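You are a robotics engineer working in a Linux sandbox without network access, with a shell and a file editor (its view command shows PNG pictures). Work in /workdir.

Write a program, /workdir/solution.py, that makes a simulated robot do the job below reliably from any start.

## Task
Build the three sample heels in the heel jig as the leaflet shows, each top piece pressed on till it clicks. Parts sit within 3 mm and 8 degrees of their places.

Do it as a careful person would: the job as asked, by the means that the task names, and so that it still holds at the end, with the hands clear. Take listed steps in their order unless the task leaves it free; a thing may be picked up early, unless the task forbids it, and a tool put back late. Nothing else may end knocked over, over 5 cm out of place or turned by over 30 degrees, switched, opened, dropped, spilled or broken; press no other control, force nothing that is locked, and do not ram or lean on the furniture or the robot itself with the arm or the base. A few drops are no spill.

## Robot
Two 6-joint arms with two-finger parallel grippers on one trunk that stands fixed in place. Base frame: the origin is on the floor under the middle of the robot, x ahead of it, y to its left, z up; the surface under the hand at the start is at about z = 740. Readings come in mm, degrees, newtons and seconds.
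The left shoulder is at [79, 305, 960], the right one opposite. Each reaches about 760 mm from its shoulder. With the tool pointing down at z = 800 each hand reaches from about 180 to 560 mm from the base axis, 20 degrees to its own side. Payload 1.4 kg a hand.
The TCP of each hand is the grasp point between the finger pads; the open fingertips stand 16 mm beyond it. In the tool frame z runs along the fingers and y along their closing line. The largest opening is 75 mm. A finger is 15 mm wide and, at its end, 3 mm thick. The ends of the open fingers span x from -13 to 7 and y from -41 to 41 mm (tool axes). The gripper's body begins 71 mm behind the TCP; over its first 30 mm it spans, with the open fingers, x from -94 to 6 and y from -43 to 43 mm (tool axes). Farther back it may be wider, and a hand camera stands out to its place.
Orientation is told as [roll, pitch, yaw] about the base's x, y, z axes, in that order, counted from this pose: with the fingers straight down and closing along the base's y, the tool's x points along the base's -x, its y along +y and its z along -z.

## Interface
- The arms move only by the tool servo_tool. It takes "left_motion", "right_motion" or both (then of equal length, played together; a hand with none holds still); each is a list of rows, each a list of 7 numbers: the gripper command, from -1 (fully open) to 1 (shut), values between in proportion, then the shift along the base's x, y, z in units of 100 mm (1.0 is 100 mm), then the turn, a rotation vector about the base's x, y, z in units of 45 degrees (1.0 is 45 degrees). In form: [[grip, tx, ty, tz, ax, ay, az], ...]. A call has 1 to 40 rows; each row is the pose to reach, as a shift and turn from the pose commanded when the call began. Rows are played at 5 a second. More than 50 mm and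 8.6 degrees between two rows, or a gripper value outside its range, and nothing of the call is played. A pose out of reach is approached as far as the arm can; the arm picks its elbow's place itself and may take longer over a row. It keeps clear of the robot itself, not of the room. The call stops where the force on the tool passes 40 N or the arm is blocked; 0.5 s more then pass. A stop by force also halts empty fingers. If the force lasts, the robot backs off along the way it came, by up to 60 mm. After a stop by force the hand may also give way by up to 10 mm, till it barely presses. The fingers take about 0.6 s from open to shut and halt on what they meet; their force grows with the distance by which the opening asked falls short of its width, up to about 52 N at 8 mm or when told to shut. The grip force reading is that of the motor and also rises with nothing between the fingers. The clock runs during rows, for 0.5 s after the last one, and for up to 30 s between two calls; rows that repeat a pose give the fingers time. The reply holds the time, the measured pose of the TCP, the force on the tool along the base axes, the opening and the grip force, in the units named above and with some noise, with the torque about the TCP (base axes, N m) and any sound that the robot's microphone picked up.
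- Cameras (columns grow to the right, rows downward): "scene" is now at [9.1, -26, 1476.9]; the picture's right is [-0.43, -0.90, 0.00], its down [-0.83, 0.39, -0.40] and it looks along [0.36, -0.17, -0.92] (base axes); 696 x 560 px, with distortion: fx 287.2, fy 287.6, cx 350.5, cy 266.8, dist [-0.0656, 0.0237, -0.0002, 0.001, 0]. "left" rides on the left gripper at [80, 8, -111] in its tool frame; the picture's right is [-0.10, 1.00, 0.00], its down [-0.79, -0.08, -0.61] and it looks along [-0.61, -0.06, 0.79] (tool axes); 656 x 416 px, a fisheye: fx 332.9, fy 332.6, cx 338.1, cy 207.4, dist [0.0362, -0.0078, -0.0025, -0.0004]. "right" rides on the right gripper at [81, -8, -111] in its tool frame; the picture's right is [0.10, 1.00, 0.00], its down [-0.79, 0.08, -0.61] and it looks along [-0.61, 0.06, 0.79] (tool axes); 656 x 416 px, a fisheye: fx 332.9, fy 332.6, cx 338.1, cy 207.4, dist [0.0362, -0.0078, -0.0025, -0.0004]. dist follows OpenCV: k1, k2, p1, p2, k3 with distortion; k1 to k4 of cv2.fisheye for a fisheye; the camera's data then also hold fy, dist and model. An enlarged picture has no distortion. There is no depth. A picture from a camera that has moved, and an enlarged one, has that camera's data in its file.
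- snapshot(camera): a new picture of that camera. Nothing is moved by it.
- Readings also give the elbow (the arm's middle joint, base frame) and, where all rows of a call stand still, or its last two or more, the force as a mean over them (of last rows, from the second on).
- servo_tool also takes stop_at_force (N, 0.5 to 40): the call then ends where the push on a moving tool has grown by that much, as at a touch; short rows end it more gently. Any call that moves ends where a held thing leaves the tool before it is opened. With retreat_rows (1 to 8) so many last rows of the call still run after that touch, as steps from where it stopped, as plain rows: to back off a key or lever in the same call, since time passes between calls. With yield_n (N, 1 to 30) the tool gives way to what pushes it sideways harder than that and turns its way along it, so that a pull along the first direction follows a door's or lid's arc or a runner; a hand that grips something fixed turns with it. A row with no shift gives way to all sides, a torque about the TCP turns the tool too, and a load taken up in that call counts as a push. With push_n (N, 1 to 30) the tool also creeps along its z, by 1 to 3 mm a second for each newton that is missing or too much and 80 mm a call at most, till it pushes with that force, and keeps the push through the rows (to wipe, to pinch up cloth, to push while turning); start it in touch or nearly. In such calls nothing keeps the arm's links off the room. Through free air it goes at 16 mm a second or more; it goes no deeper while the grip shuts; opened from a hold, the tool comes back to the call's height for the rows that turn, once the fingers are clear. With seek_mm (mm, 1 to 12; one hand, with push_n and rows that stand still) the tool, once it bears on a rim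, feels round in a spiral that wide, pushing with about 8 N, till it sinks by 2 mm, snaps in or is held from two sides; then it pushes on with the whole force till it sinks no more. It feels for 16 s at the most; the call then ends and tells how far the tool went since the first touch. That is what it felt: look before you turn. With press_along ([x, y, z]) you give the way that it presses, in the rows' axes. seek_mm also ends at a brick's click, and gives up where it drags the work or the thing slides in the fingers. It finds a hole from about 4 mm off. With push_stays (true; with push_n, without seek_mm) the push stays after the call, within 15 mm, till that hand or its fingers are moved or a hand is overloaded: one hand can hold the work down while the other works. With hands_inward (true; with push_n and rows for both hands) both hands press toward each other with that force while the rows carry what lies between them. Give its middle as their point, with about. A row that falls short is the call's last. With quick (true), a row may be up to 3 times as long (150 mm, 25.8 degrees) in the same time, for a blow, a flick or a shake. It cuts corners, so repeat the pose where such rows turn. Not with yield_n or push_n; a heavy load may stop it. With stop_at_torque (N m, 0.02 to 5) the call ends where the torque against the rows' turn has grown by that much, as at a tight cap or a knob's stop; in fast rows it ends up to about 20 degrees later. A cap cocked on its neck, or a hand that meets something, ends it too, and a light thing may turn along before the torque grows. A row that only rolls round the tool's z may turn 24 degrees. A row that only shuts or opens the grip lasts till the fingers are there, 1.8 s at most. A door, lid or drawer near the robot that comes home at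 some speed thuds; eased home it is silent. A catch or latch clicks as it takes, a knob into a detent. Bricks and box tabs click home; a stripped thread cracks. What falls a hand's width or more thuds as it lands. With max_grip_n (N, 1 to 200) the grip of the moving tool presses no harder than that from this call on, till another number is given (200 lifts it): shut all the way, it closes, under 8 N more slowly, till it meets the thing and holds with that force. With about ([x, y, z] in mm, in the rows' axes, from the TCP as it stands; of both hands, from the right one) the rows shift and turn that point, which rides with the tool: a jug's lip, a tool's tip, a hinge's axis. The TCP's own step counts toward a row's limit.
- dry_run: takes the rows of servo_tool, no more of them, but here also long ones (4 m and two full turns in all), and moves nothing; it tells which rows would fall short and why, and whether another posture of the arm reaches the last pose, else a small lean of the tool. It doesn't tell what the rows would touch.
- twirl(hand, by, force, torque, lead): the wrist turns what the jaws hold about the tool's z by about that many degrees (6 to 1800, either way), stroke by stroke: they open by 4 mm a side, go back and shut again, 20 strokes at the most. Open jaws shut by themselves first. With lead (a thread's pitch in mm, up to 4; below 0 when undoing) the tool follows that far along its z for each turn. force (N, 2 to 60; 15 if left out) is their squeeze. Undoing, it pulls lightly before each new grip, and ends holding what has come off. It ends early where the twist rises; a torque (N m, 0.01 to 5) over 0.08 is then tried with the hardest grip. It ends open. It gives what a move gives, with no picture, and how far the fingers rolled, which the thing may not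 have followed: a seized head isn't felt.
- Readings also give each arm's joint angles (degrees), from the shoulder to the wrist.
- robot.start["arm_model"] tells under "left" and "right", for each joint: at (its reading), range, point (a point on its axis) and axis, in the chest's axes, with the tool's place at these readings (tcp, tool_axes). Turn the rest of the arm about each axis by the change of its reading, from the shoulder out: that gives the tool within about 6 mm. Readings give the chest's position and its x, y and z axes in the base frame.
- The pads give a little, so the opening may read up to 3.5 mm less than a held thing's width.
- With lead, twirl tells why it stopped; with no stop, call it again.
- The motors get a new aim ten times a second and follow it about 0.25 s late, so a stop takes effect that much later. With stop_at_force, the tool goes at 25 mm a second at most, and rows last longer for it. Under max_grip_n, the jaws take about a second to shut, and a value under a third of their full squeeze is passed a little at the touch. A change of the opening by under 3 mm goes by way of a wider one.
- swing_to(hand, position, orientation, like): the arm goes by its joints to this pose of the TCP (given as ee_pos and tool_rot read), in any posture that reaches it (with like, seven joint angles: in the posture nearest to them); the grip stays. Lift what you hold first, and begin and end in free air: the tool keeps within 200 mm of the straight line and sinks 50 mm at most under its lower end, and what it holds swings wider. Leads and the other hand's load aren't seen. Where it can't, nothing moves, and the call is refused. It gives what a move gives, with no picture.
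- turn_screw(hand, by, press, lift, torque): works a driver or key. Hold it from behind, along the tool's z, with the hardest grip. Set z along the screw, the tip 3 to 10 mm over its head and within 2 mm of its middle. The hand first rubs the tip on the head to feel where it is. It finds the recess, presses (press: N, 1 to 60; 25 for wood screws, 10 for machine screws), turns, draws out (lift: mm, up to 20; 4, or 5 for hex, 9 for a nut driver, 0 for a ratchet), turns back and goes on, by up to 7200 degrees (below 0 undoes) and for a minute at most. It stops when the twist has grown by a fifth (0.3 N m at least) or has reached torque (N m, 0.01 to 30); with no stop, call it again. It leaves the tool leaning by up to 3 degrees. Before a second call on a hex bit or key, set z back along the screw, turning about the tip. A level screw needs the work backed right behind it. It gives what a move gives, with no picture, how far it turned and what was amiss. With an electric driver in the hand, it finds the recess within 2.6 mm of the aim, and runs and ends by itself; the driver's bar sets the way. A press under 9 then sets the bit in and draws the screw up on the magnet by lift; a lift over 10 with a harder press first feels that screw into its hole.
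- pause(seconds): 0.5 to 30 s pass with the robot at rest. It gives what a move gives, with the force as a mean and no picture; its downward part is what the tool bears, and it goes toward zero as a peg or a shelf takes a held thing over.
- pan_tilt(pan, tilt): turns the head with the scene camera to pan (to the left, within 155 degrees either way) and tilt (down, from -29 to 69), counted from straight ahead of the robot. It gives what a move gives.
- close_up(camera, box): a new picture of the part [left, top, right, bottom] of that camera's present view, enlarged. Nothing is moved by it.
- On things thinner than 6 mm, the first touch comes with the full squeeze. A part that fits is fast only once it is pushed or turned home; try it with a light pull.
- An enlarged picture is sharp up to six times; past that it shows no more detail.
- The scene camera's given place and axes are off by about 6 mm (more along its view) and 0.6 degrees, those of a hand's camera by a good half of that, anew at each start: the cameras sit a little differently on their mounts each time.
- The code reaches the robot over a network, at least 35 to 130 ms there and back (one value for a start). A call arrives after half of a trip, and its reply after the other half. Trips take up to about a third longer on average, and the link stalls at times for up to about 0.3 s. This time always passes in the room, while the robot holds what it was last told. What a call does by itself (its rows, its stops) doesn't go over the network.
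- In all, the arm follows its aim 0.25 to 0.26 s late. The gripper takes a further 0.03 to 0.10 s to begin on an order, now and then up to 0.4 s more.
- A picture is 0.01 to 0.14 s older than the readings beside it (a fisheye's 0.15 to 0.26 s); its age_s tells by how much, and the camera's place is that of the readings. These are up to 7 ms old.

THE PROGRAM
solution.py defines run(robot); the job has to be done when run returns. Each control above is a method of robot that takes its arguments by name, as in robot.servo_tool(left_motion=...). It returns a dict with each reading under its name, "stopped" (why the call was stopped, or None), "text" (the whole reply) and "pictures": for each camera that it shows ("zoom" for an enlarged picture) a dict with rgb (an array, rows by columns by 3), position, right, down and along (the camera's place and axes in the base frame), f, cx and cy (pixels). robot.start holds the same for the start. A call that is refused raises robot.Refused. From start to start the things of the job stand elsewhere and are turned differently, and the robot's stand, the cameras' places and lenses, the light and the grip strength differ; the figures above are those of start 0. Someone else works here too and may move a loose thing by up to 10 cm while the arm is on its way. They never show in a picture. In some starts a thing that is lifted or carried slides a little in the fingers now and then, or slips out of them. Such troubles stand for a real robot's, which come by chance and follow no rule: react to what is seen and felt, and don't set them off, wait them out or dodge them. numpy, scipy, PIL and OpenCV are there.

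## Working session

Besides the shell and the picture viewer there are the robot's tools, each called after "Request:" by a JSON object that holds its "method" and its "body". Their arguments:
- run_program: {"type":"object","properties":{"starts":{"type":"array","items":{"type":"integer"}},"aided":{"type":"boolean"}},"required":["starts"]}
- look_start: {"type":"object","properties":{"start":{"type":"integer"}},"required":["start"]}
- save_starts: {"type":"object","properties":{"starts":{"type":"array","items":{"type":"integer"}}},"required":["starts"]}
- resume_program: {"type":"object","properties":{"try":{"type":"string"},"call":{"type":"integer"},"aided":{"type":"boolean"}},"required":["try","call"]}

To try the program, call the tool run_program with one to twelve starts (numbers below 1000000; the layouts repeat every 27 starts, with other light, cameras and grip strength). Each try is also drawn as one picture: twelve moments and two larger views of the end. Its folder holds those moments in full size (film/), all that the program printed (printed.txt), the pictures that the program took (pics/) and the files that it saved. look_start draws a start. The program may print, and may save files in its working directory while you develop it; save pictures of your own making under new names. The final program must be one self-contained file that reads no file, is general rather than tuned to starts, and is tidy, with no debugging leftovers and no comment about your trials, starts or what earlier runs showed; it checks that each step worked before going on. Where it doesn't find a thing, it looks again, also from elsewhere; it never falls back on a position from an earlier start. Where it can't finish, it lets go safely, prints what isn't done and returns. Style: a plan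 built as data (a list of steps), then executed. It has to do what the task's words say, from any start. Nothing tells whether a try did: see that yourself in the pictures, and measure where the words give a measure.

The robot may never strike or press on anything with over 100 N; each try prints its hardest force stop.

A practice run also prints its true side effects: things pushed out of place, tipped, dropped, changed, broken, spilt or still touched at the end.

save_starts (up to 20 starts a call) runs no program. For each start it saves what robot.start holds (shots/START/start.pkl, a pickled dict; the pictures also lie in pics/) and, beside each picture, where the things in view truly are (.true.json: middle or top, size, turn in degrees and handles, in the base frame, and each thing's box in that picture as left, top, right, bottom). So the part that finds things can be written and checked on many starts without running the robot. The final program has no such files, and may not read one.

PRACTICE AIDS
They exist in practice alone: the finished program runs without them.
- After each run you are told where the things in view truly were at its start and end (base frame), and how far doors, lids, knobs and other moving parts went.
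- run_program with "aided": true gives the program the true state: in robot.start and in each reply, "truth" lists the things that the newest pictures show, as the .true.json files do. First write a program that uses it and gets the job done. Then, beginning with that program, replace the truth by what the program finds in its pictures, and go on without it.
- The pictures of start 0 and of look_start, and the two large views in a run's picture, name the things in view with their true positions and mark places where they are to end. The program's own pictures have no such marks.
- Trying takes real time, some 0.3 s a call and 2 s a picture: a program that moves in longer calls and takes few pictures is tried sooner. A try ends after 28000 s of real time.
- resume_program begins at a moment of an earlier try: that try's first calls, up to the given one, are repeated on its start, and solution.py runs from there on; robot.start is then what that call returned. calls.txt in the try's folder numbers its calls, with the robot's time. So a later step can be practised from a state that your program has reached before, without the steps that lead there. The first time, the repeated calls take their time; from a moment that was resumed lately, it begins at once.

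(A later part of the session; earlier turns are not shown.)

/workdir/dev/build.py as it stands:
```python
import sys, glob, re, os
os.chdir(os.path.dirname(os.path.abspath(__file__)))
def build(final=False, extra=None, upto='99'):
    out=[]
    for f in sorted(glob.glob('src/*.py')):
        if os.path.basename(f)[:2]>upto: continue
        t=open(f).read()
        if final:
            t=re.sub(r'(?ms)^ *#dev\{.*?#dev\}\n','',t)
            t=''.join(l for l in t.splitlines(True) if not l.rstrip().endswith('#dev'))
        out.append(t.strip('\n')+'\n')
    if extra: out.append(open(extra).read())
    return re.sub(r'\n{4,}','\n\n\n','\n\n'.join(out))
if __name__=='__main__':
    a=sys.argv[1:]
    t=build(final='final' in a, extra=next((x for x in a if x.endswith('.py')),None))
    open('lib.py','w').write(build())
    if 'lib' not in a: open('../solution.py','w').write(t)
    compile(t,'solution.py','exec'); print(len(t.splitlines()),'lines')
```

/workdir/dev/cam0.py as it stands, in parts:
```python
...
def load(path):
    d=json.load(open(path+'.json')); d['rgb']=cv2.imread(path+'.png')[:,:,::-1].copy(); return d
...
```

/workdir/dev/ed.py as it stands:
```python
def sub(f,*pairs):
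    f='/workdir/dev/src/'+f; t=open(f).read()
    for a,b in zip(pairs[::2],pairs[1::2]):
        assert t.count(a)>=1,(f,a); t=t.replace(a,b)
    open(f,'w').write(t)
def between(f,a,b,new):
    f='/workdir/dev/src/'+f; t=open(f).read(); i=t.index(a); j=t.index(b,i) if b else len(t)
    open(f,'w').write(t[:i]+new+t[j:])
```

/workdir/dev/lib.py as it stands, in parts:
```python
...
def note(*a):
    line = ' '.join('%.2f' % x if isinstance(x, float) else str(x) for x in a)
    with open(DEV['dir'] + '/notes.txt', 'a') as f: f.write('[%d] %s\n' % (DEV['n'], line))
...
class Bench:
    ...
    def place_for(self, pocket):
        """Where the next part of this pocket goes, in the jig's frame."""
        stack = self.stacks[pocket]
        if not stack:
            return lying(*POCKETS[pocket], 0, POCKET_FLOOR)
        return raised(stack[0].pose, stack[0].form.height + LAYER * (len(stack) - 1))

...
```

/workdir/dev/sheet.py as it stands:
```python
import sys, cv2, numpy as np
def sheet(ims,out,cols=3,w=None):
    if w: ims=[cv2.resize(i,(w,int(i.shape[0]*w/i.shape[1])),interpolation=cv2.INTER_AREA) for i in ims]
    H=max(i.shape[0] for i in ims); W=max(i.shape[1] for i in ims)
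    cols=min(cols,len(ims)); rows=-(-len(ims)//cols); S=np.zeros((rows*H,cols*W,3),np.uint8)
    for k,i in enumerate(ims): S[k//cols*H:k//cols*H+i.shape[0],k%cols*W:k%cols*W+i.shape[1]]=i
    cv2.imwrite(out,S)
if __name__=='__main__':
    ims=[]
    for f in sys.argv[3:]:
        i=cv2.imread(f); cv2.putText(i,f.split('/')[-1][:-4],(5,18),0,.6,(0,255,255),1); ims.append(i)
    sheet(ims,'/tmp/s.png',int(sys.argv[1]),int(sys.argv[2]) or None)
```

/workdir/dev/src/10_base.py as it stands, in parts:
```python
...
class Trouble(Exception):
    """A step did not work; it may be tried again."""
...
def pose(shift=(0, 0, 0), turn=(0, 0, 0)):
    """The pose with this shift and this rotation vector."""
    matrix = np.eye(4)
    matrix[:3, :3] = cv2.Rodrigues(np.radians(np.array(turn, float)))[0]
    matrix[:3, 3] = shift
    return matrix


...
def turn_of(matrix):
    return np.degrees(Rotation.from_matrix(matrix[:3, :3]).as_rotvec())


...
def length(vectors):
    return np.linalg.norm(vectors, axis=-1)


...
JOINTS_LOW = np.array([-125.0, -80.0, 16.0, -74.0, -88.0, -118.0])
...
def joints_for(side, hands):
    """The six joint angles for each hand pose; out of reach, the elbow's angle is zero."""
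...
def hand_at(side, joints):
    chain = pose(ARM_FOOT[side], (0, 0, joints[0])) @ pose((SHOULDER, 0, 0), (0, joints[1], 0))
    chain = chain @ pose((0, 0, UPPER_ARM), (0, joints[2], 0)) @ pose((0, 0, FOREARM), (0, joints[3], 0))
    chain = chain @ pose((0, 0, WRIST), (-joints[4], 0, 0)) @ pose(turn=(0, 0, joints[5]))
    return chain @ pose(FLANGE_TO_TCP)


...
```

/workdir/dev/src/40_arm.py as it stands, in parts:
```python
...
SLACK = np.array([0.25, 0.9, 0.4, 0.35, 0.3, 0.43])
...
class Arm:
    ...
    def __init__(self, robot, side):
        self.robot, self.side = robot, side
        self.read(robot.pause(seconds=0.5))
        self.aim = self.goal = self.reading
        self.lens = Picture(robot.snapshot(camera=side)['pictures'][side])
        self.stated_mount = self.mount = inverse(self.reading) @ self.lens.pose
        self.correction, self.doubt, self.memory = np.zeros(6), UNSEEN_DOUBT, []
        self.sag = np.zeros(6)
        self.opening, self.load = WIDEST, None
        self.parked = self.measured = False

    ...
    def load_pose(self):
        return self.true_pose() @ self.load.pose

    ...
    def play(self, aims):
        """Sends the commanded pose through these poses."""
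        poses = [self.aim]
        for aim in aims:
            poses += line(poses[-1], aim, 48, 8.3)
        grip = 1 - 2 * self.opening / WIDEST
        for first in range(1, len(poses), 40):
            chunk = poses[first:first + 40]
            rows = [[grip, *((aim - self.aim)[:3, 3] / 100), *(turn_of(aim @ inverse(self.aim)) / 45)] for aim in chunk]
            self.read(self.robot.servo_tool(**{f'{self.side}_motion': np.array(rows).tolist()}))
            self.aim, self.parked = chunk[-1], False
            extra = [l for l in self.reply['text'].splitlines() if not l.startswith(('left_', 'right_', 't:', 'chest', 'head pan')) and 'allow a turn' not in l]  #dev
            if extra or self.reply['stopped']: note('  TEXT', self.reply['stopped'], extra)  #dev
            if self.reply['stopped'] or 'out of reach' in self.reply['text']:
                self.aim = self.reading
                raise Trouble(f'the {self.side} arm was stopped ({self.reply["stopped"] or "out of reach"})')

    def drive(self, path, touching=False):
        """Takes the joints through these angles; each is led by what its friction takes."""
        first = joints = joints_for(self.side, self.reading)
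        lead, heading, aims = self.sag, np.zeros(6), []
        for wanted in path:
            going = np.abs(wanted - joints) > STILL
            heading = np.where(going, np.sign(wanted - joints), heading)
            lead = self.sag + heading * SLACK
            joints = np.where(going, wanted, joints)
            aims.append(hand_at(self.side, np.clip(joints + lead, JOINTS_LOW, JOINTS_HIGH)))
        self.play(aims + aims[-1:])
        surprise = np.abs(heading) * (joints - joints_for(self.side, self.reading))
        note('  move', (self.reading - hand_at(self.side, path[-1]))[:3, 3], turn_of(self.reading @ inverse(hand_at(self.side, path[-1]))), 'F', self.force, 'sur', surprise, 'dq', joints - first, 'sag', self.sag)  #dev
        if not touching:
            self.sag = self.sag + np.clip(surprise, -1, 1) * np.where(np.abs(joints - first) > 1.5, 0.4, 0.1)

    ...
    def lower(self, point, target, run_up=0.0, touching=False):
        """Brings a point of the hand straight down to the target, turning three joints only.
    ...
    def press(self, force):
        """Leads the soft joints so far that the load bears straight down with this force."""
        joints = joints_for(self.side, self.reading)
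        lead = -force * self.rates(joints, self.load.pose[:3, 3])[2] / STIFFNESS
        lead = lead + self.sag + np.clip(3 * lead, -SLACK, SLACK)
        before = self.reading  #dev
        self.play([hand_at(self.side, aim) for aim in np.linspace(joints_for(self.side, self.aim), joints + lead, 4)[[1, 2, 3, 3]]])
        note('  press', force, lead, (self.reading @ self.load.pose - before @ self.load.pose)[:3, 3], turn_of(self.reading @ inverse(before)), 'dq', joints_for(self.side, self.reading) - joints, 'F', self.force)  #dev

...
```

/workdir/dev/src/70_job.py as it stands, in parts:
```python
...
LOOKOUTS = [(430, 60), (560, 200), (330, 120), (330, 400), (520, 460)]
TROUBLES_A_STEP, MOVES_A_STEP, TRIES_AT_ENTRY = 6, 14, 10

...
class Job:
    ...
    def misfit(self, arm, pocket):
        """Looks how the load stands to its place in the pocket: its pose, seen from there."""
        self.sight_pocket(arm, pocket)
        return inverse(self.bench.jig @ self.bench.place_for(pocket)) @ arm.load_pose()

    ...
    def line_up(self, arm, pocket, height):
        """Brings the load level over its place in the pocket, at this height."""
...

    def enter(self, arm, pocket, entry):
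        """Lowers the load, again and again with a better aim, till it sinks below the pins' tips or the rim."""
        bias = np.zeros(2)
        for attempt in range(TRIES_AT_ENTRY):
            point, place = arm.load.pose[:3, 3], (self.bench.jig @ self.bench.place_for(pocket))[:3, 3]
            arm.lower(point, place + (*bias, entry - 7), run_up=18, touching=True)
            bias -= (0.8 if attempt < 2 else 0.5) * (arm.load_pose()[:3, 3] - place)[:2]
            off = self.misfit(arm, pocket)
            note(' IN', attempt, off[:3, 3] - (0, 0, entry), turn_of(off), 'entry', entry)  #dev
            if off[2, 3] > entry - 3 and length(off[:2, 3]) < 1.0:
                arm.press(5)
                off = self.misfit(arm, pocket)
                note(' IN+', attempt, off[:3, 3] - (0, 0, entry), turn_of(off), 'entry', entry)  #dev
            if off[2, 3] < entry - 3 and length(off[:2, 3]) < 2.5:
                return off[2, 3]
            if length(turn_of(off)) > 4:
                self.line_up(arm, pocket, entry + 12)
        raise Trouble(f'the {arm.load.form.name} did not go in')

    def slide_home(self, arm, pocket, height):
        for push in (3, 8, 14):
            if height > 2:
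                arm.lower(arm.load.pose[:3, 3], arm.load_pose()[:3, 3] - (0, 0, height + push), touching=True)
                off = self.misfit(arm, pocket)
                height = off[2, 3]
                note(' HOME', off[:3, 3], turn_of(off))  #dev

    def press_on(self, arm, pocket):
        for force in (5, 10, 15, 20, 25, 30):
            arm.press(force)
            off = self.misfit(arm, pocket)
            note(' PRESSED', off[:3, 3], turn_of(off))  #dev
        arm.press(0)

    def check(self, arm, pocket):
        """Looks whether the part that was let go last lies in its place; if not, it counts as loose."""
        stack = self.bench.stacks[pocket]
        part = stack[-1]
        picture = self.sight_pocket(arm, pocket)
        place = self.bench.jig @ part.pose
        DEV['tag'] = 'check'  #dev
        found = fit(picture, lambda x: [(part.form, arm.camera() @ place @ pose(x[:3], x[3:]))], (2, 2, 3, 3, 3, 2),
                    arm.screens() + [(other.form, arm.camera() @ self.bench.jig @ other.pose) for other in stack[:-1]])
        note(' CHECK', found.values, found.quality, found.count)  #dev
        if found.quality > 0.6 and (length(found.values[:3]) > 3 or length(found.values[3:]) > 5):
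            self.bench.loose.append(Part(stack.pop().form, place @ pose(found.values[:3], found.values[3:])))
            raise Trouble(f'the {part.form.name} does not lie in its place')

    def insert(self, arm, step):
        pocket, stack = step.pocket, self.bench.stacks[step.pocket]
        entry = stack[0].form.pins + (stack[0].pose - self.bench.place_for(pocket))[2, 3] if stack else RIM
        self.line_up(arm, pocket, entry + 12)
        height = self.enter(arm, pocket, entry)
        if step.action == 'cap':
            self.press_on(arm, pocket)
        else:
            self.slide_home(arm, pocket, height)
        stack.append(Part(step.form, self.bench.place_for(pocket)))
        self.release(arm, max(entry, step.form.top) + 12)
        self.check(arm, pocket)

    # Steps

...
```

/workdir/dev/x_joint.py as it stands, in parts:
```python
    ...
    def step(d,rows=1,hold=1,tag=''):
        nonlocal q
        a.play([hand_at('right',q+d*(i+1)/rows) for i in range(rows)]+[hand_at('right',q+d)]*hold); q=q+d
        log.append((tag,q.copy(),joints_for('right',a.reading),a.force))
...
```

```bash
cd /workdir/runs/018_start3; grep -vE ' part | load ' notes.txt | cut -c1-250 | sed -n 1,62p
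```

```text
[0]   move [ 0.3 -3.4 -1.3] [-0.99 -0.12  0.1 ] F [-0.7 -2.1 -1.7] sur [ 0.02 -0.22 -0.22 -0.42  0.51  0.12] dq [-0.12  2.6  -1.38  1.94  1.17 -1.81] sag [0. 0. 0. 0. 0. 0.]
[0]   move [3.7 0.4 9.7] [-1.06 -0.96  0.1 ] F [ 1.9 -3.1  1.5] sur [-0.47  1.39  1.02 -1.05 -0.45 -0.37] dq [-83.45 -37.01  28.08  19.45   2.91 -20.81] sag [0. 0. 0. 0. 0. 0.]
[1] jig [467.06 -92.11] 0.11 0.94
[4] == STEP cap LOW black top piece right 0.00 10.00 [ 260.86 -461.76] False 24.31 t 671.10
[4]   move [-0.14  1.13  4.35] [-0.31 -0.06 -0.39] F [ 0.1 -1.6  0.9] sur [-0.28  1.08  0.01 -0.89  0.31 -0.64] dq [ 26.78   6.96  24.92 -39.87  -4.01  26.82] sag [-0.19  0.4   0.4  -0.4  -0.18 -0.15]
[5] mount right [-2.21 -2.74 10.13  0.06  0.12  0.13] 1.00
[6] sight black top piece [ 4.67 12.62 -1.57  1.78  2.52 -1.6   0.4 ] 1.00 97
[6]   move [-0.74  2.04  1.93] [-0.15 -0.06 -0.07] F [-0.6  0.   1.4] sur [-0.27  0.81 -0.48 -0.21  0.15 -0.32] dq [ -2.16   8.12   2.53 -13.28  -0.81  -4.7 ] sag [-0.3   0.8   0.4  -0.76 -0.06 -0.4 ]
[7] sight black top piece [ 1.56  1.89 -0.85 -0.03  0.18  0.04 -0.2 ] 1.00 97
[7]   move [ 1.93 -0.28  2.53] [-0.64 -0.5   0.09] F [0.  0.2 1.7] sur [-0.    0.79 -0.    0.31  0.2  -0.  ] dq [ 0.    4.41  0.   -4.15 -0.83  0.  ] sag [-0.41  1.12  0.21 -0.84 -0.04 -0.53]
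[7]   move [-0.59  0.4   0.45] [-0.05 -0.11  0.08] F [-0.6 -0.8  1.5] sur [ 0.    0.28 -0.    0.12 -0.06  0.  ] dq [ 0.    0.61  0.   -0.1  -0.32  0.  ] sag [-0.41  1.44  0.21 -0.72 -0.02 -0.53]
[7]   grip 0 44.00 55.00
[7]   move [ 3.49 -2.93 -6.85] [-0.61 -0.06  0.2 ] F [4.  2.2 1. ] sur [ 0.33 -1.03  0.3   0.52  0.43  0.62] dq [ 76.53  33.01 -76.89  45.6   -2.4   16.32] sag [-0.41  1.47  0.21 -0.71 -0.03 -0.53]
[8] pocket LOW [ -3.79 -23.65  -1.97  -1.18  -0.09  -0.    -0.    -0.43   0.37  -0.09] 0.88 343
[8]   stack [ 1.57 85.37  2.   -0.09] [ 1.99 85.35 16.05  0.78] [ 2.44 85.32 24.05 -0.02]
[8]  TIPS 1.06 [ 2.37 -0.05  2.27]
[8]   move [ 2.44 -3.65 -5.38] [-0.5  -0.02 -0.1 ] F [-8.5 -6.4 -0.1] sur [ 0.35 -0.58 -0.12  0.47  0.36  0.33] dq [ 1.08  5.98 -9.55  2.8   1.97  1.15] sag [-0.28  1.07  0.34 -0.5   0.14 -0.28]
[9] pocket LOW [ 1.   -2.06 -0.33 -0.11  0.54 -0.43 -0.21  0.05  0.11  0.06] 0.90 259
[9]   stack [ 1.62 85.48  1.78 -0.03] [ 2.36 85.54 15.83  0.6 ] [ 2.82 85.66 23.83  0.1 ]
[9]  OFF [ 2.96 -6.03 -5.15] [-0.75  0.4  -0.56]
[9]   move [ 1.65 -3.02 -6.01] [-0.29  0.4  -0.16] F [ 6.3  3.6 -1.2] sur [ 0.39 -0.83  0.23  0.14 -0.06  0.  ] dq [ 0.6  -1.    0.76 -0.51  0.39  0.  ] sag [-0.24  0.84  0.29 -0.31  0.29 -0.25]
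[10] pocket LOW [-0.7   0.04 -1.12 -0.02  0.23 -0.07 -0.24  0.16  0.01  0.03] 0.89 259
[10]   stack [ 1.78 85.5   1.54  0.  ] [ 2.49 85.63 15.59  0.6 ] [ 2.97 85.82 23.59  0.16]
[10]  OFF [ 0.36 -3.27 -7.32] [-0.34  0.6  -0.2 ]
[10]   move [ 1.57 -1.01  1.62] [ 0.31 -0.36 -0.13] F [0.3 0.8 2.2] sur [ 0.    0.53 -0.    0.62 -0.05  0.  ] dq [ 0.    1.41  0.   -1.29  0.88  0.  ] sag [-0.21  0.75  0.31 -0.3   0.28 -0.25]
[11] pocket LOW [-0.64  2.04  0.87 -0.01 -0.05  0.42  0.03  0.06  0.38  0.19] 0.92 237
[11]   stack [ 1.84 85.87  1.57  0.19] [ 2.33 86.43 15.62  0.79] [ 2.76 85.99 23.62  0.21]
[11]  IN 0 [ 0.9   0.52 -4.77] [0.67 0.73 0.05] entry 5.95
[11]   TEXT None ['heard: snap']
[11]   press 5 [-0.21  3.41  1.65  0.5  -0.19 -0.4 ] [-0.22 -1.2  -2.03] [-0.27  0.09 -0.07] dq [-0.03  0.18  0.12 -0.06 -0.17  0.01] F [3.7 4.4 7.8]
[12] pocket LOW [ 0.33  0.83  0.7  -0.04 -0.01  0.13  0.02 -0.05  0.06  0.17] 0.89 236
[12]   stack [ 1.79 85.93  1.59  0.36] [ 2.4  86.42 15.64  0.83] [ 2.84 86.   23.64  0.32]
[12]  PRESSED [0.39 0.14 0.35] [0.24 0.28 0.1 ]
[12]   press 10 [-0.21  5.16  2.58  0.88 -0.35 -0.51] [-0.33  0.24 -1.47] [-0.11  0.03 -0.04] dq [ 0.07  0.18 -0.02 -0.06 -0.09  0.1 ] F [ 4.2  4.6 13. ]
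[13] pocket LOW [ 0.37  0.36  1.78 -0.    0.05  0.07 -0.03  0.05 -0.05  0.15] 0.90 232
[13]   stack [ 1.84 85.88  1.56  0.51] [ 2.39 86.37 15.61  0.97] [ 2.85 85.97 23.61  0.45]
[13]  PRESSED [-1.08 -0.16  1.96] [0.82 1.62 0.5 ]
[13]   press 15 [-0.21  6.89  3.5   1.16 -0.55 -0.61] [-0.63 -0.16 -0.98] [ 0.04 -0.05  0.07] dq [ 0.03 -0.22  0.65 -0.5   0.01 -0.04] F [ 2.4  3.5 17.5]
[14] pocket LOW [ 0.58 -0.11  1.18 -0.04  0.1   0.02  0.01  0.03 -0.16  0.14] 0.89 234
[14]   stack [ 1.87 85.72  1.57  0.65] [ 2.32 86.23 15.62  1.07] [ 2.8  85.84 23.62  0.56]
[14]  PRESSED [-1.22 -0.12  2.02] [0.79 1.69 0.45]
[14]   press 20 [-0.21  8.62  4.43  1.58 -0.72 -0.75] [-1.14 -0.79 -1.64] [-0.1  -0.07  0.17] dq [ 0.05 -0.31  0.98 -0.68 -0.09 -0.15] F [-3.3 -0.2 21.3]
[15] pocket LOW [ 1.2   0.7   1.62  0.04  0.22  0.1  -0.07  0.02 -0.11  0.32] 0.93 228
[15]   stack [ 1.89 85.61  1.49  0.97] [ 2.16 86.13 15.54  1.46] [ 2.65 85.75 23.54  0.96]
[15]  PRESSED [-1.38 -0.13  1.98] [0.71 1.82 0.42]
[15]   press 25 [-0.21 10.34  5.35  2.01 -0.85 -0.83] [-1.99 -0.95 -2.4 ] [-0.18  0.22  0.18] dq [ 0.05 -0.1   0.73 -0.37  0.01 -0.13] F [ 0.4  2.7 26. ]
[16] pocket LOW [ 2.37  1.15  2.12  0.25  0.15  0.29 -0.13 -0.09 -0.57  0.38] 0.94 211
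[16]   stack [ 1.81 85.04  1.37  1.35] [ 2.04 86.1  15.42  1.94] [ 2.61 85.69 23.42  1.37]
[16]  PRESSED [-1.22  0.39  1.77] [0.74 2.24 0.53]
[16]   TEXT stopped in row 4 (right hand): the arm was blocked; the commanded pose is now the measured one ['stops so far: 1', 'stopped in row 4 (right hand): the arm was blocked; the commanded pose is now the measured one']
[16] !! TROUBLE the right arm was stopped (stopped in row 4 (right hand): the arm was blocked; the commanded pose is now the measured one)
[16]   TEXT None ['stops so far: 1']
[16]   move [ 5.51  5.65 -4.66] [ 0.97 -0.47  0.21] F [ 2.8  3.  14.2] sur [-0.54 -1.28  0.55  1.13 -0.89 -0.57] dq [-41.75 -34.71  62.61 -29.04   8.82 -54.65] sag [-0.21  0.75  0.31 -0.3   0.28 -0.25]
[17]   TEXT None ['stops so far: 1']
[17]   move [-2.99  3.19 16.28] [0.52 0.86 0.29] F [-5.   3.4 29. ] sur [-0.27  2.62  1.07 -4.58 -0.42 -0.09] dq [-0.41  3.05  1.21 -5.15 -0.28 -0.23] sag [-0.42  0.35  0.53  0.1  -0.08 -0.48]
[17]   TEXT stopped in row 11 (right hand): the force on the tool passed its limit at 41 N (the readings are from after the stop); the commanded pose is now the measured one ['stops so far: 2, the hardest at 41 N', 'stopped in row 11 (right hand): th
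[17] !! TROUBLE the right arm was stopped (stopped in row 11 (right hand): the force on the tool passed its limit at 41 N (the readings are from after the stop); the commanded pose is now the measured one)
[17]   TEXT None ['stops so far: 2, the hardest at 41 N']
[17]   move [-7.35 -2.25 -3.93] [ 0.06  1.12 -0.3 ] F [-7.4  3.3  6.9] sur [ 0.42 -0.01 -0.91 -0.2   0.09  0.14] dq [ -4.05  13.74 -23.8   10.46   3.62 -18.48] sag [-0.45  0.75  0.63 -0.3  -0.12 -0.49]
[18]   TEXT None ['stops so far: 2, the hardest at 41 N']
[18]   move [-3.25 -5.51 17.25] [-0.25  0.58 -1.  ] F [-6.8 -0.3 17. ] sur [ 0.65  2.07  0.93 -3.51  0.   -0.26] dq [ 1.17  4.31 -2.48 -3.03  0.    0.96] sag [-0.28  0.75  0.27 -0.38 -0.08 -0.43]
[18]   TEXT None ['stops so far: 2, the hardest at 41 N']
```

```bash
cd /workdir/dev; cat > /tmp/e.py <<'E'
from ed import *
sub('40_arm.py','        self.sag = np.zeros(6)\n','','self.parked = self.measured = False','self.parked = self.measured = self.clicked = False',
"lead, heading, aims = self.sag, np.zeros(6), []","heading, aims = np.zeros(6), []",
"            lead = self.sag + heading * SLACK\n","",
"np.clip(joints + lead, JOINTS_LOW","np.clip(joints + heading * SLACK, JOINTS_LOW",
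", 'sag', self.sag)",")",
"            self.sag = self.sag + np.clip(surprise, -1, 1) * np.where(np.abs(joints - first) > 1.5, 0.4, 0.1)",
"            trust = np.where(np.abs(joints - first) > 1.5, 0.5, 0.15)\n            self.aim = hand_at(self.side, joints_for(self.side, self.aim) - trust * np.clip(surprise, -1.5, 1.5))",
"lead = lead + self.sag + np.clip","lead = lead + np.clip",
"            self.aim, self.parked = chunk[-1], False\n","            self.aim, self.parked = chunk[-1], False\n            self.clicked |= any(sound in self.reply.get('heard', '') for sound in ('snap', 'click'))\n",
"'allow a turn' not in l]","'allow a turn' not in l and 'stops so far' not in l]",
"note('  TEXT', self.reply['stopped'], extra)","note('  TEXT', extra, repr(self.reply.get('heard')))")
between('70_job.py','    def enter(','    def slide_home','''    def enter(self, arm, pocket, entry):
        """Lowers the load, again and again with a better aim, till it sinks below the pins' tips or the rim.

        Returns its height over its place.
        """
        bias = np.zeros(2)
        for attempt in range(TRIES_AT_ENTRY):
            point, place = arm.load.pose[:3, 3], (self.bench.jig @ self.bench.place_for(pocket))[:3, 3]
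            arm.lower(point, place + (*bias, entry - 7), run_up=18, touching=True)
            bias -= (0.8 if attempt < 2 else 0.5) * (arm.load_pose()[:3, 3] - place)[:2]
            for second_look in (False, True):
                if arm.clicked:
                    return 0.0
                off = self.misfit(arm, pocket)
                note(' IN', attempt, off[:3, 3] - (0, 0, entry), turn_of(off), 'entry', entry)  #dev
                if off[2, 3] < entry - 3 and length(off[:2, 3]) < 2.5:
                    return off[2, 3]
                if second_look or length(off[:2, 3]) > 1.2:
                    break
                arm.press(5)
            if length(turn_of(off)) > 4:
                self.line_up(arm, pocket, entry + 12)
        raise Trouble(f'the {arm.load.form.name} did not go in')

''')
between('70_job.py','    def press_on(','    def check','''    def press_on(self, arm):
        """Presses the top piece harder and harder till it clicks. After that it must not be lifted."""
        with suppress(Trouble):
            for force in (6, 10, 14, 18):
                if not arm.clicked:
                    arm.press(force)
            arm.press(0)

''')
sub('70_job.py',"""        self.line_up(arm, pocket, entry + 12)
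        height =""","""        self.line_up(arm, pocket, entry + 12)
        arm.clicked = False
        height =""","self.press_on(arm, pocket)","self.press_on(arm)",
"        self.check(arm, pocket)\n","        self.check(arm, pocket)\n        if step.action == 'cap' and not arm.clicked: note('!! NO CLICK')  #dev\n",
"TROUBLES_A_STEP, MOVES_A_STEP, TRIES_AT_ENTRY = 6, 14, 10","TROUBLES_A_STEP, MOVES_A_STEP, TRIES_AT_ENTRY = 3, 14, 10")
E
PYTHONPATH=. python3 /tmp/e.py; python3 build.py
```

```text
1473 lines
```

Request:
{"method": "run_program", "body": {"starts": [0,4,12,5]}}

```text
start 0: the program ran to its end; ended at 712 s after 385 calls; force stops 0; side effects: none; picture: runs/019_start0/film.png
truly, at the start (base frame, mm): low heel seat middle [531.0, 195.0, 758.0], turned 51.0 degrees; large lift middle [631.0, 140.0, 744.0], turned 71.0 degrees; middling lift middle [439.0, 197.0, 744.0], turned -88.0 degrees; medium heel seat middle [541.0, -383.0, 762.0], turned -55.0 degrees; large lift middle [369.0, -203.0, 744.0], turned 147.0 degrees; middling lift middle [304.0, 116.0, 744.0], turned -118.0 degrees; small lift middle [383.0, 0.0, 744.0], turned -119.0 degrees; high heel seat middle [639.0, -245.0, 766.0], turned 31.0 degrees; large lift middle [390.0, -95.0, 744.0], turned -26.0 degrees; middling lift middle [418.0, -529.0, 744.0], turned 153.0 degrees; small lift middle [352.0, -365.0, 744.0], turned 44.0 degrees; tiny lift middle [615.0, -110.0, 744.0], turned -4.0 degrees; top piece middle [703.0, -410.0, 744.0], turned -44.0 degrees; top piece middle [686.0, -76.0, 744.0], turned -23.0 degrees; top piece middle [547.0, 85.0, 744.0], turned 113.0 degrees
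truly, at the end (base frame, mm): low heel seat middle [523.0, -5.0, 766.0], turned -90.0 degrees; large lift middle [522.0, -176.0, 767.0], turned -90.0 degrees; middling lift middle [522.0, -6.0, 775.0], turned -90.0 degrees; medium heel seat middle [523.0, -90.0, 770.0], turned -89.0 degrees; large lift middle [522.0, -90.0, 767.0], turned -89.0 degrees; middling lift middle [521.0, -176.0, 775.0], turned -90.0 degrees; small lift middle [521.0, -91.0, 783.0], turned -89.0 degrees; high heel seat middle [523.0, -176.0, 774.0], turned -90.0 degrees; large lift middle [523.0, -5.0, 767.0], turned -90.0 degrees; middling lift middle [522.0, -90.0, 775.0], turned -90.0 degrees; small lift middle [520.0, -176.0, 783.0], turned -90.0 degrees; tiny lift middle [520.0, -176.0, 791.0], turned -90.0 degrees; top piece middle [762.0, -443.0, 744.0], turned -91.0 degrees; top piece middle [715.0, -64.0, 744.0], turned -19.0 degrees; top piece middle [547.0, 85.0, 744.0], turned 113.0 degrees
Trouble: the fingers did not close on the grey top piece.
Trouble: the low heel seat is held too low.
Trouble: the fingers did not close on the black top piece.
Trouble: the black top piece is out of reach.
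Trouble: the black top piece is out of reach.
Not done: the black top piece of the LOW heel.
Not done: the grey top piece of the MEDIUM heel.
Not done: the orange top piece of the HIGH heel.

start 4: the program ran to its end; ended at 616 s after 329 calls; force stops 0; side effects: none; picture: runs/019_start4/film.png
truly, at the start (base frame, mm): low heel seat middle [390.0, 447.0, 758.0], turned 156.0 degrees; large lift middle [384.0, -77.0, 744.0], turned -163.0 degrees; middling lift middle [546.0, 158.0, 744.0], turned 156.0 degrees; medium heel seat middle [567.0, -509.0, 762.0], turned 130.0 degrees; large lift middle [550.0, -363.0, 744.0], turned 73.0 degrees; middling lift middle [635.0, 190.0, 744.0], turned -41.0 degrees; small lift middle [403.0, 77.0, 744.0], turned -54.0 degrees; high heel seat middle [643.0, -142.0, 766.0], turned 93.0 degrees; large lift middle [305.0, 156.0, 744.0], turned -59.0 degrees; middling lift middle [749.0, -304.0, 744.0], turned -147.0 degrees; small lift middle [566.0, -255.0, 744.0], turned -167.0 degrees; tiny lift middle [466.0, 268.0, 744.0], turned -172.0 degrees; top piece middle [371.0, -356.0, 744.0], turned 129.0 degrees; top piece middle [430.0, -257.0, 744.0], turned -48.0 degrees; top piece middle [371.0, 294.0, 744.0], turned 121.0 degrees
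truly, at the end (base frame, mm): low heel seat middle [522.0, 45.0, 766.0], turned -90.0 degrees; large lift middle [522.0, 45.0, 767.0], turned -91.0 degrees; middling lift middle [599.0, 206.0, 744.0], turned -167.0 degrees; medium heel seat middle [523.0, -39.0, 770.0], turned -90.0 degrees; large lift middle [523.0, -125.0, 767.0], turned -90.0 degrees; middling lift middle [683.0, 124.0, 744.0], turned -158.0 degrees; small lift middle [403.0, 77.0, 744.0], turned -54.0 degrees; high heel seat middle [524.0, -125.0, 774.0], turned -90.0 degrees; large lift middle [523.0, -39.0, 767.0], turned -90.0 degrees; middling lift middle [749.0, -304.0, 744.0], turned -147.0 degrees; small lift middle [566.0, -255.0, 744.0], turned -167.0 degrees; tiny lift middle [466.0, 268.0, 744.0], turned -172.0 degrees; top piece middle [371.0, -356.0, 744.0], turned 129.0 degrees; top piece middle [430.0, -257.0, 744.0], turned -48.0 degrees; top piece middle [371.0, 294.0, 744.0], turned 121.0 degrees
Trouble: the fingers did not close on the low heel seat.
Trouble: the left arm was stopped (out of reach).
Trouble: the high heel seat is held too low.
Trouble: the high heel seat is held too low.
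Trouble: the large lift is held too low.
Trouble: the fingers did not close on the large lift.
Trouble: the fingers did not close on the middling lift.
Trouble: the fingers did not close on the middling lift.
Trouble: the fingers did not close on the middling lift.
Not done: the middling lift of the LOW heel.
Not done: the middling lift of the MEDIUM heel.
Not done: the middling lift of the HIGH heel.
Not done: the small lift of the MEDIUM heel.
Not done: the small lift of the HIGH heel.
Not done: the tiny lift of the HIGH heel.
Not done: the black top piece of the LOW heel.
Not done: the grey top piece of the MEDIUM heel.
Not done: the orange top piece of the HIGH heel.

start 12: the program ran to its end; ended at 953 s after 508 calls; force stops 0; side effects: none; picture: runs/019_start12/film.png
truly, at the start (base frame, mm): low heel seat middle [494.0, 139.0, 758.0], turned 38.0 degrees; large lift middle [293.0, -11.0, 744.0], turned -136.0 degrees; middling lift middle [378.0, 143.0, 744.0], turned -23.0 degrees; medium heel seat middle [532.0, -151.0, 762.0], turned 94.0 degrees; large lift middle [236.0, -311.0, 744.0], turned 146.0 degrees; middling lift middle [216.0, 197.0, 744.0], turned 135.0 degrees; small lift middle [360.0, 310.0, 744.0], turned 145.0 degrees; high heel seat middle [259.0, -117.0, 766.0], turned 133.0 degrees; large lift middle [207.0, 109.0, 744.0], turned -79.0 degrees; middling lift middle [620.0, -484.0, 744.0], turned -60.0 degrees; small lift middle [382.0, -280.0, 744.0], turned 80.0 degrees; tiny lift middle [386.0, 224.0, 744.0], turned -126.0 degrees; top piece middle [588.0, -224.0, 744.0], turned 79.0 degrees; top piece middle [440.0, -396.0, 744.0], turned 171.0 degrees; top piece middle [518.0, 297.0, 744.0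], turned 122.0 degrees
truly, at the end (base frame, mm): low heel seat middle [423.0, -6.0, 766.0], turned -90.0 degrees; large lift middle [422.0, -6.0, 767.0], turned -90.0 degrees; middling lift middle [421.0, -6.0, 775.0], turned -90.0 degrees; medium heel seat middle [423.0, -90.0, 770.0], turned -90.0 degrees; large lift middle [423.0, -91.0, 767.0], turned -90.0 degrees; middling lift middle [422.0, -175.0, 775.0], turned -90.0 degrees; small lift middle [421.0, -175.0, 783.0], turned -91.0 degrees; high heel seat middle [424.0, -175.0, 774.0], turned -90.0 degrees; large lift middle [423.0, -175.0, 767.0], turned -91.0 degrees; middling lift middle [422.0, -90.0, 775.0], turned -89.0 degrees; small lift middle [421.0, -90.0, 783.0], turned -90.0 degrees; tiny lift middle [420.0, -175.0, 791.0], turned -91.0 degrees; top piece middle [421.0, -6.0, 784.0], turned -90.0 degrees; top piece middle [420.0, -90.0, 792.0], turned -90.0 degrees; top piece middle [419.0, -175.0, 800.0], turned -90.0 degrees
Trouble: the medium heel seat is held too low.
Trouble: the grey top piece did not go in.
The three heels are built.

start 5: the program ran to its end; ended at 1025 s after 571 calls; force stops 0; side effects: none; picture: runs/019_start5/film.png
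truly, at the start (base frame, mm): low heel seat middle [238.0, 252.0, 758.0], turned 128.0 degrees; large lift middle [465.0, 220.0, 744.0], turned 127.0 degrees; middling lift middle [430.0, 345.0, 744.0], turned -135.0 degrees; medium heel seat middle [338.0, -214.0, 762.0], turned -117.0 degrees; large lift middle [212.0, -46.0, 744.0], turned 77.0 degrees; middling lift middle [271.0, 113.0, 744.0], turned -72.0 degrees; small lift middle [413.0, 448.0, 744.0], turned 10.0 degrees; high heel seat middle [648.0, -312.0, 766.0], turned -10.0 degrees; large lift middle [556.0, -91.0, 744.0], turned -128.0 degrees; middling lift middle [244.0, -294.0, 744.0], turned 52.0 degrees; small lift middle [587.0, -207.0, 744.0], turned -156.0 degrees; tiny lift middle [251.0, 358.0, 744.0], turned -168.0 degrees; top piece middle [561.0, -295.0, 744.0], turned 11.0 degrees; top piece middle [530.0, -7.0, 744.0], turned -17.0 degrees; top piece middle [576.0, 98.0, 744.0], turned -98.0 degrees
truly, at the end (base frame, mm): low heel seat middle [423.0, 96.0, 766.0], turned -90.0 degrees; large lift middle [422.0, 10.0, 767.0], turned -90.0 degrees; middling lift middle [421.0, 96.0, 775.0], turned -90.0 degrees; medium heel seat middle [423.0, 10.0, 770.0], turned -90.0 degrees; large lift middle [422.0, -75.0, 767.0], turned -90.0 degrees; middling lift middle [422.0, 10.0, 775.0], turned -90.0 degrees; small lift middle [421.0, 10.0, 783.0], turned -90.0 degrees; high heel seat middle [423.0, -74.0, 774.0], turned -90.0 degrees; large lift middle [422.0, 96.0, 767.0], turned -88.0 degrees; middling lift middle [421.0, -75.0, 775.0], turned -90.0 degrees; small lift middle [420.0, -75.0, 783.0], turned -90.0 degrees; tiny lift middle [420.0, -75.0, 791.0], turned -90.0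 degrees; top piece middle [420.0, 96.0, 784.0], turned -89.0 degrees; top piece middle [420.0, 10.0, 792.0], turned -90.0 degrees; top piece middle [418.0, -74.0, 800.0], turned -90.0 degrees
Trouble: the right arm was stopped (stopped in row 9 (right hand): the held thing left the tool; the commanded pose is now the measured one).
Trouble: the high heel seat is held too low.
Trouble: the tiny lift did not go in.
Trouble: the tiny lift did not go in.
The three heels are built.
```

```bash
cd /workdir/runs; cat > ../dev/ctx.sh <<'E'
#!/bin/bash
# ctx.sh run pattern before [width]
grep -vE '\] part |  stack ' /workdir/runs/$1/notes.txt | grep -B${3:-8} -E "$2" | sed -E 's/ dq \[.*//; s/ +/ /g' | cut -c1-${4:-150}
E
chmod +x ../dev/ctx.sh; ../dev/ctx.sh 019_start0 'did not close' 11; ../dev/ctx.sh 019_start0 'too low' 12
```

```text
[0] move [-0.3 1.8 1.7] [0.63 0.1 0.2 ] F [1.5 2.4 0.5] sur [-0.03 0.24 0.23 0.08 -0.28 0.17]
[0] move [-0.8 1. -5.4] [1.25 0.84 0.5 ] F [ 1.3 -0.8 -0.8] sur [-0.17 -1.35 -0.1 -0.03 0.35 0.32]
[1] jig [517.75 -88.63] -0.10 1.00
[7] == STEP fetch None grey top piece right -66.00 45.00 [686.47 -77.01] [ 550. -525.] 85.58 t 10.70
[7] move [-1.19 2.76 0.16] [ 0.21 -0.1 -0.08] F [-0.4 0.1 2. ] sur [-0.29 0.12 -0.24 0.19 0.14 -0.39]
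[8] mount right [-0.97 -0.19 -1.47 -0.08 0.04 0.03] 1.00
[9] sight grey top piece [ 0.68 -4.38 -11.34 -3.04 4.31 1.22 -0.34] 0.99 113
[9] move [-0.82 -1.75 2.57] [ 0.2 -0.29 -0.2 ] F [0.2 0.3 1.6] sur [ 0.12 1.02 -1.65 0.95 0.01 -0.11]
[10] sight grey top piece [-0.83 2.61 -1.53 -0.14 -0.11 0.03 0.18] 0.82 113
[10] move [-0.54 -0.14 0.02] [0.06 0.11 0.1 ] F [-4.4 -1.4 2.4] sur [ 0. 0.14 -0. 0.02 -0.16 0. ]
[10] grip 0 0.00 40.20
[10] !! TROUBLE the fingers did not close on the grey top piece
--
[134] pocket HIGH [-0.16 0.03 -1.24 -0.1 0.26 -0.05 0.07 0.34 0.06 -0.01] 0.86 491
[134] CHECK [ 0.25 0.02 -0.32 0.09 -0.35 0.02] 0.95 113
[134] == STEP cap LOW black top piece right -78.00 45.00 [ 700.82 -411.09] [ 460. -525.] 52.49 t 679.00
[134] move [-2.63 4.04 -2.72] [-0.15 0.3 -0.12] F [-0.8 0.6 1.5] sur [-0.49 0.2 -0.9 0.28 0.55 -0.34]
[135] sight black top piece [-2.98 8.55 -5.38 -0.58 0.96 -0.3 0.34] 0.97 122
[135] move [ 0.71 -0.32 1.55] [-0.14 0.08 0.25] F [-3.3 0.3 1.6] sur [ 0.03 -0.05 0.47 -0.38 -0.1 0.31]
[136] sight black top piece [ 0.35 1.36 0.29 0.01 -0.1 -0. 0.19] 0.95 121
[136] move [0.68 0.52 1.88] [ 0.09 -0.22 0.03] F [-5.9 0.5 2.5] sur [-0. 0.19 -0. 0.02 -0.08 -0. ]
[136] move [0.78 0.6 1.9 ] [ 0.02 -0.09 0.1 ] F [-5.8 0.5 2.5] sur [-0. 0.09 0. -0. -0.05 0. ]
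[136] move [0.96 1.07 1.89] [ 0.14 -0.19 0.26] F [-6.1 -0.4 2.3] sur [-0. 0.16 0. -0. -0.27 0. ]
[136] grip 0 0.00 39.80
[136] !! TROUBLE the fingers did not close on the black top piece
[20] move [ 1.4 -0.5 2.3] [-0.04 -0.67 -0.15] F [-0.1 0.6 -2.5] sur [ 0. 0.61 -0.14 0.2 -0. -0. ]
[20] == STEP seat LOW low heel seat left 0.00 30.00 [342.5 284.84] False 3.00 t 108.20
[20] move [ 0.24 -0.1 -1.43] [0.22 0.4 0.05] F [ 0.3 -0.5 0.7] sur [ 0.06 -0.66 0.38 -0.22 -0.09 0.12]
[21] sight low heel seat [-1.05 -2.37 -0.91 -0.15 0.37 -0.01 0.16] 0.96 152
[21] move [-0.64 1.33 0.21] [0.52 0.58 0. ] F [-0.4 0.2 1.6] sur [-0.02 -0.29 0.47 -0.82 -0.37 -0.08]
[22] sight low heel seat [ 0.57 -1.81 -0.49 0.09 -0.02 -0.03 0.18] 0.91 151
[22] move [ 0.08 -0.2 -1.3 ] [-0.01 -0.04 -0.12] F [-1.7 -0.3 1.6] sur [ 0. -0.25 -0. 0.45 0.02 -0. ]
[22] grip 0 54.70 51.70
[22] move [-1.76 1.12 -1.95] [-0.03 0.32 -0.18] F [ 0.5 -0.7 0.5] sur [-0.06 0.17 -0.71 0.35 0.3 -0.14]
[23] load 0 0 [-0.67 -0.37 0.27 -0.15 0.15 -0.17] 0.94 127 gap 54.70
[23] pocket LOW [-0.16 5.89 -4.57 1.45 0.29 -0.44 0. ] 0.99 132
[23] TIPS 4.24 [6.33 0.08 7.93]
[23] !! TROUBLE the low heel seat is held too low
```

```bash
cd /workdir/runs; ../dev/ctx.sh 019_start4 'TROUBLE' 30 | grep -E 'STEP|TROUBLE|grip 0|TIPS|sight|load|TEXT' | cut -c1-140; cd 019_start0; python3 ../../dev/sheet.py 2 640 fit010.jpg fit136.jpg
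```

```text
[7] == STEP seat LOW low heel seat left 90.00 10.00 [407.39 454.62] [460. 405.] 28.25 t 5.50
[9] sight low heel seat [18.28 -8.79 -9.61 -0.15 4.47 -1.51 0.29] 0.99 159
[10] sight low heel seat [ 1.18 -2.09 -1.09 0.21 0.06 -0.06 0.19] 0.93 162
[11] sight low heel seat [-0.23 0.03 -1.37 0.16 0.1 0.01 -0.02] 0.95 163
[11] grip 0 22.70 58.00
[11] !! TROUBLE the fingers did not close on the low heel seat
[18] == STEP seat LOW low heel seat left 0.00 25.00 [433.38 525.93] False 2.25 t 68.50
[19] sight low heel seat [ 21.66 -13.74 -1.2 -0.21 -0.68 0.14 -0.14] 0.96 159
[20] sight low heel seat [ 1.23 -2.62 0.12 -0.1 -0.06 -0.05 0.32] 0.89 153
[20] grip 0 53.20 57.90
[21] load 0 0 [ 1.18 3.3 -0.59 0.22 -0.04 -0.27] 0.92 139 gap 53.20
[21] TIPS 7.32 [ 4.87 -3.11 10.05]
[22] load 0 0 [-0.01 0.02 0.06 -0.01 0.05 -0.09] 0.90 139 gap 53.20
[23] load 0 0 [-0.79 0.13 0.39 0.03 0.04 -0.05] 0.85 139 gap 53.20
[24] load 0 0 [ 0.83 -0.07 0.02 -0.08 -1.23 0.08] 0.87 139 gap 53.20
[24] TEXT ["left hand out of reach, approached as far as the arm can: row 1 (row 1: the arm can't take that pose from this posture; short by
[24] !! TROUBLE the left arm was stopped (out of reach)
[41] == STEP seat HIGH high heel seat right 180.00 40.00 [ 663.28 -139.17] [ 490. -495.] 40.98 t 181.70
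[42] sight high heel seat [-2.43 4.07 -4.12 0.57 0.54 -0.49 0.55] 0.99 177
[43] sight high heel seat [-0.33 2.07 0.54 -0.29 -0.16 0.05 -0.04] 0.86 177
[43] grip 0 54.60 58.10
[44] load 0 0 [-0.68 -0.15 0.36 0.18 0.37 -0.05] 0.86 152 gap 54.60
[44] == STEP seat HIGH high heel seat right 0.00 18.00 [ 490.17 -495.02] False 4.59 t 205.20
[45] sight high heel seat [-1.79 -4.36 0.54 -0.04 -0.25 -0.01 0.09] 1.00 181
[46] sight high heel seat [ 2.25 3.42 0.89 0.19 0.02 0.04 -0.24] 0.97 175
[46] grip 0 54.90 58.40
[47] load 0 0 [-0.86 0.46 -0.57 -0.26 0.09 -0.26] 0.88 154 gap 54.90
[47] TIPS 3.24 [ 6.56 -0.16 6.17]
[47] !! TROUBLE the high heel seat is held too low
[48] load 0 0 [-0.03 0.03 0.09 -0.01 -0.06 -0.01] 0.89 154 gap 54.90
[54] == STEP seat HIGH high heel seat right 0.00 30.00 [ 372.98 -489.19] False 3.00 t 243.20
[55] sight high heel seat [10.86 11.37 0.99 -0.23 -0.27 0.29 -0.18] 0.99 176
[56] sight high heel seat [ 2.14 2.6 -1.14 0.28 0.43 0.04 -0.07] 0.87 174
[56] grip 0 54.60 58.20
[57] load 0 0 [ 0.97 0.27 0.42 -0.09 0.41 0.27] 0.90 150 gap 54.60
[57] TIPS 4.31 [ 5.11 -0.11 7.76]
[57] !! TROUBLE the high heel seat is held too low
[68] load 0 0 [-0.06 0. 0.1 0. 0.03 -0. ] 0.89 158 gap 54.60
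[69] load 0 0 [-0.1 0.01 0.09 0.01 -0.09 0.14] 0.90 158 gap 54.60
[70] == STEP thread LOW large lift left 0.00 25.00 [396.44 -69.89] False 2.25 t 114.30
[71] sight large lift [21.63 13.45 0.74 0.32 -0.25 0.11 0.23] 1.00 122
[72] sight large lift [-0.39 5.58 -0.37 -0.05 0.07 0.3 -1.04] 0.90 115
[73] sight large lift [-2.1 -1.34 1.05 -0.05 -0.19 -0.12 0.02] 0.92 115
[74] sight large lift [-0.04 0.22 0.25 -0.07 0.28 0. 0. ] 0.90 117
[75] sight large lift [ 0. -0.16 -0.39 0.03 0. -0.01 0.04] 0.89 118
[75] grip 0 48.70 58.60
[76] load 0 0 [ 1.76 4.39 -0.82 -0.06 0.76 5.04] 0.98 110 gap 48.70
[76] TIPS -4.39 [-16.48 -3.1 -2.03]
[76] !! TROUBLE the large lift is held too low
[77] load 0 0 [ 0.24 0.03 0.08 -0.09 -0.29 0.07] 0.90 110 gap 48.70
[83] == STEP thread LOW large lift left 0.00 35.00 [415.06 426.86] False 4.95 t 366.90
[84] sight large lift [21.61 -2.87 -0.56 -0.05 0.33 -0.03 -0.07] 1.00 135
[85] sight large lift [ 1.15 -2.55 -0.03 0.04 -0.14 -0.03 0.15] 0.86 135
[85] grip 0 0.00 42.20
[85] !! TROUBLE the fingers did not close on the large lift
[113] load 0 0 [-0.03 0. -0.01 -0.03 -0.02 0.05] 0.85 115 gap 51.00
[114] load 0 0 [ 0.09 0.02 -0.02 0.02 -0.07 0.02] 0.84 114 gap 51.00
[115] load 0 0 [-0.02 0.01 0.02 -0.03 -0.01 -0.01] 0.67 114 gap 51.00
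[115] load 0 15 [ -1.74 0.58 1.16 -1.15 0.35 -12.44] 0.52 116 gap 51.00
[115] load 0 -15 [-1.28 1.23 0.42 -0.66 -0.57 4.94] 0.41 105 gap 51.00
[115] load 15 0 [ 3.35 0.36 -0.77 1.44 -1.76 2.51] 0.48 112 gap 51.00
[115] load -15 0 [-8.41 -0.85 -5.18 0.34 2.65 -0.84] 0.48 124 gap 51.00
[116] == STEP thread LOW middling lift left 90.00 18.00 [561.39 163.36] [370. 405.] 29.79 t 441.40
[117] sight middling lift [-8.63 -6.98 6.11 -0.66 -0.73 -0.3 0.17] 1.00 137
[118] sight middling lift [-0.71 -2.06 -0.25 -0.07 0.1 -0.05 0.21] 0.98 137
[118] grip 0 0.00 42.60
[118] !! TROUBLE the fingers did not close on the middling lift
[124] == STEP thread LOW middling lift left -90.00 35.00 [646.36 188.39] [370. 525.] 36.43 t 554.00
[125] sight middling lift [18.31 1.22 -2.52 0.32 -0.58 0.25 -0.06] 1.00 141
[126] sight middling lift [0.14 0.79 0.07 0.11 0. 0. 0.1 ] 0.98 140
[126] grip 0 0.00 44.20
[126] !! TROUBLE the fingers did not close on the middling lift
[132] == STEP thread LOW middling lift left 168.00 25.00 [565.06 152.06] [490. 495.] 42.01 t 586.60
[133] sight middling lift [17.68 13.51 3.52 -1.33 1.3 -0.25 0.13] 1.00 120
[134] sight middling lift [ 0.69 1.22 -0.1 0.14 0.08 0.03 -0.11] 0.98 127
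[134] grip 0 0.00 44.00
[134] !! TROUBLE the fingers did not close on the middling lift
```

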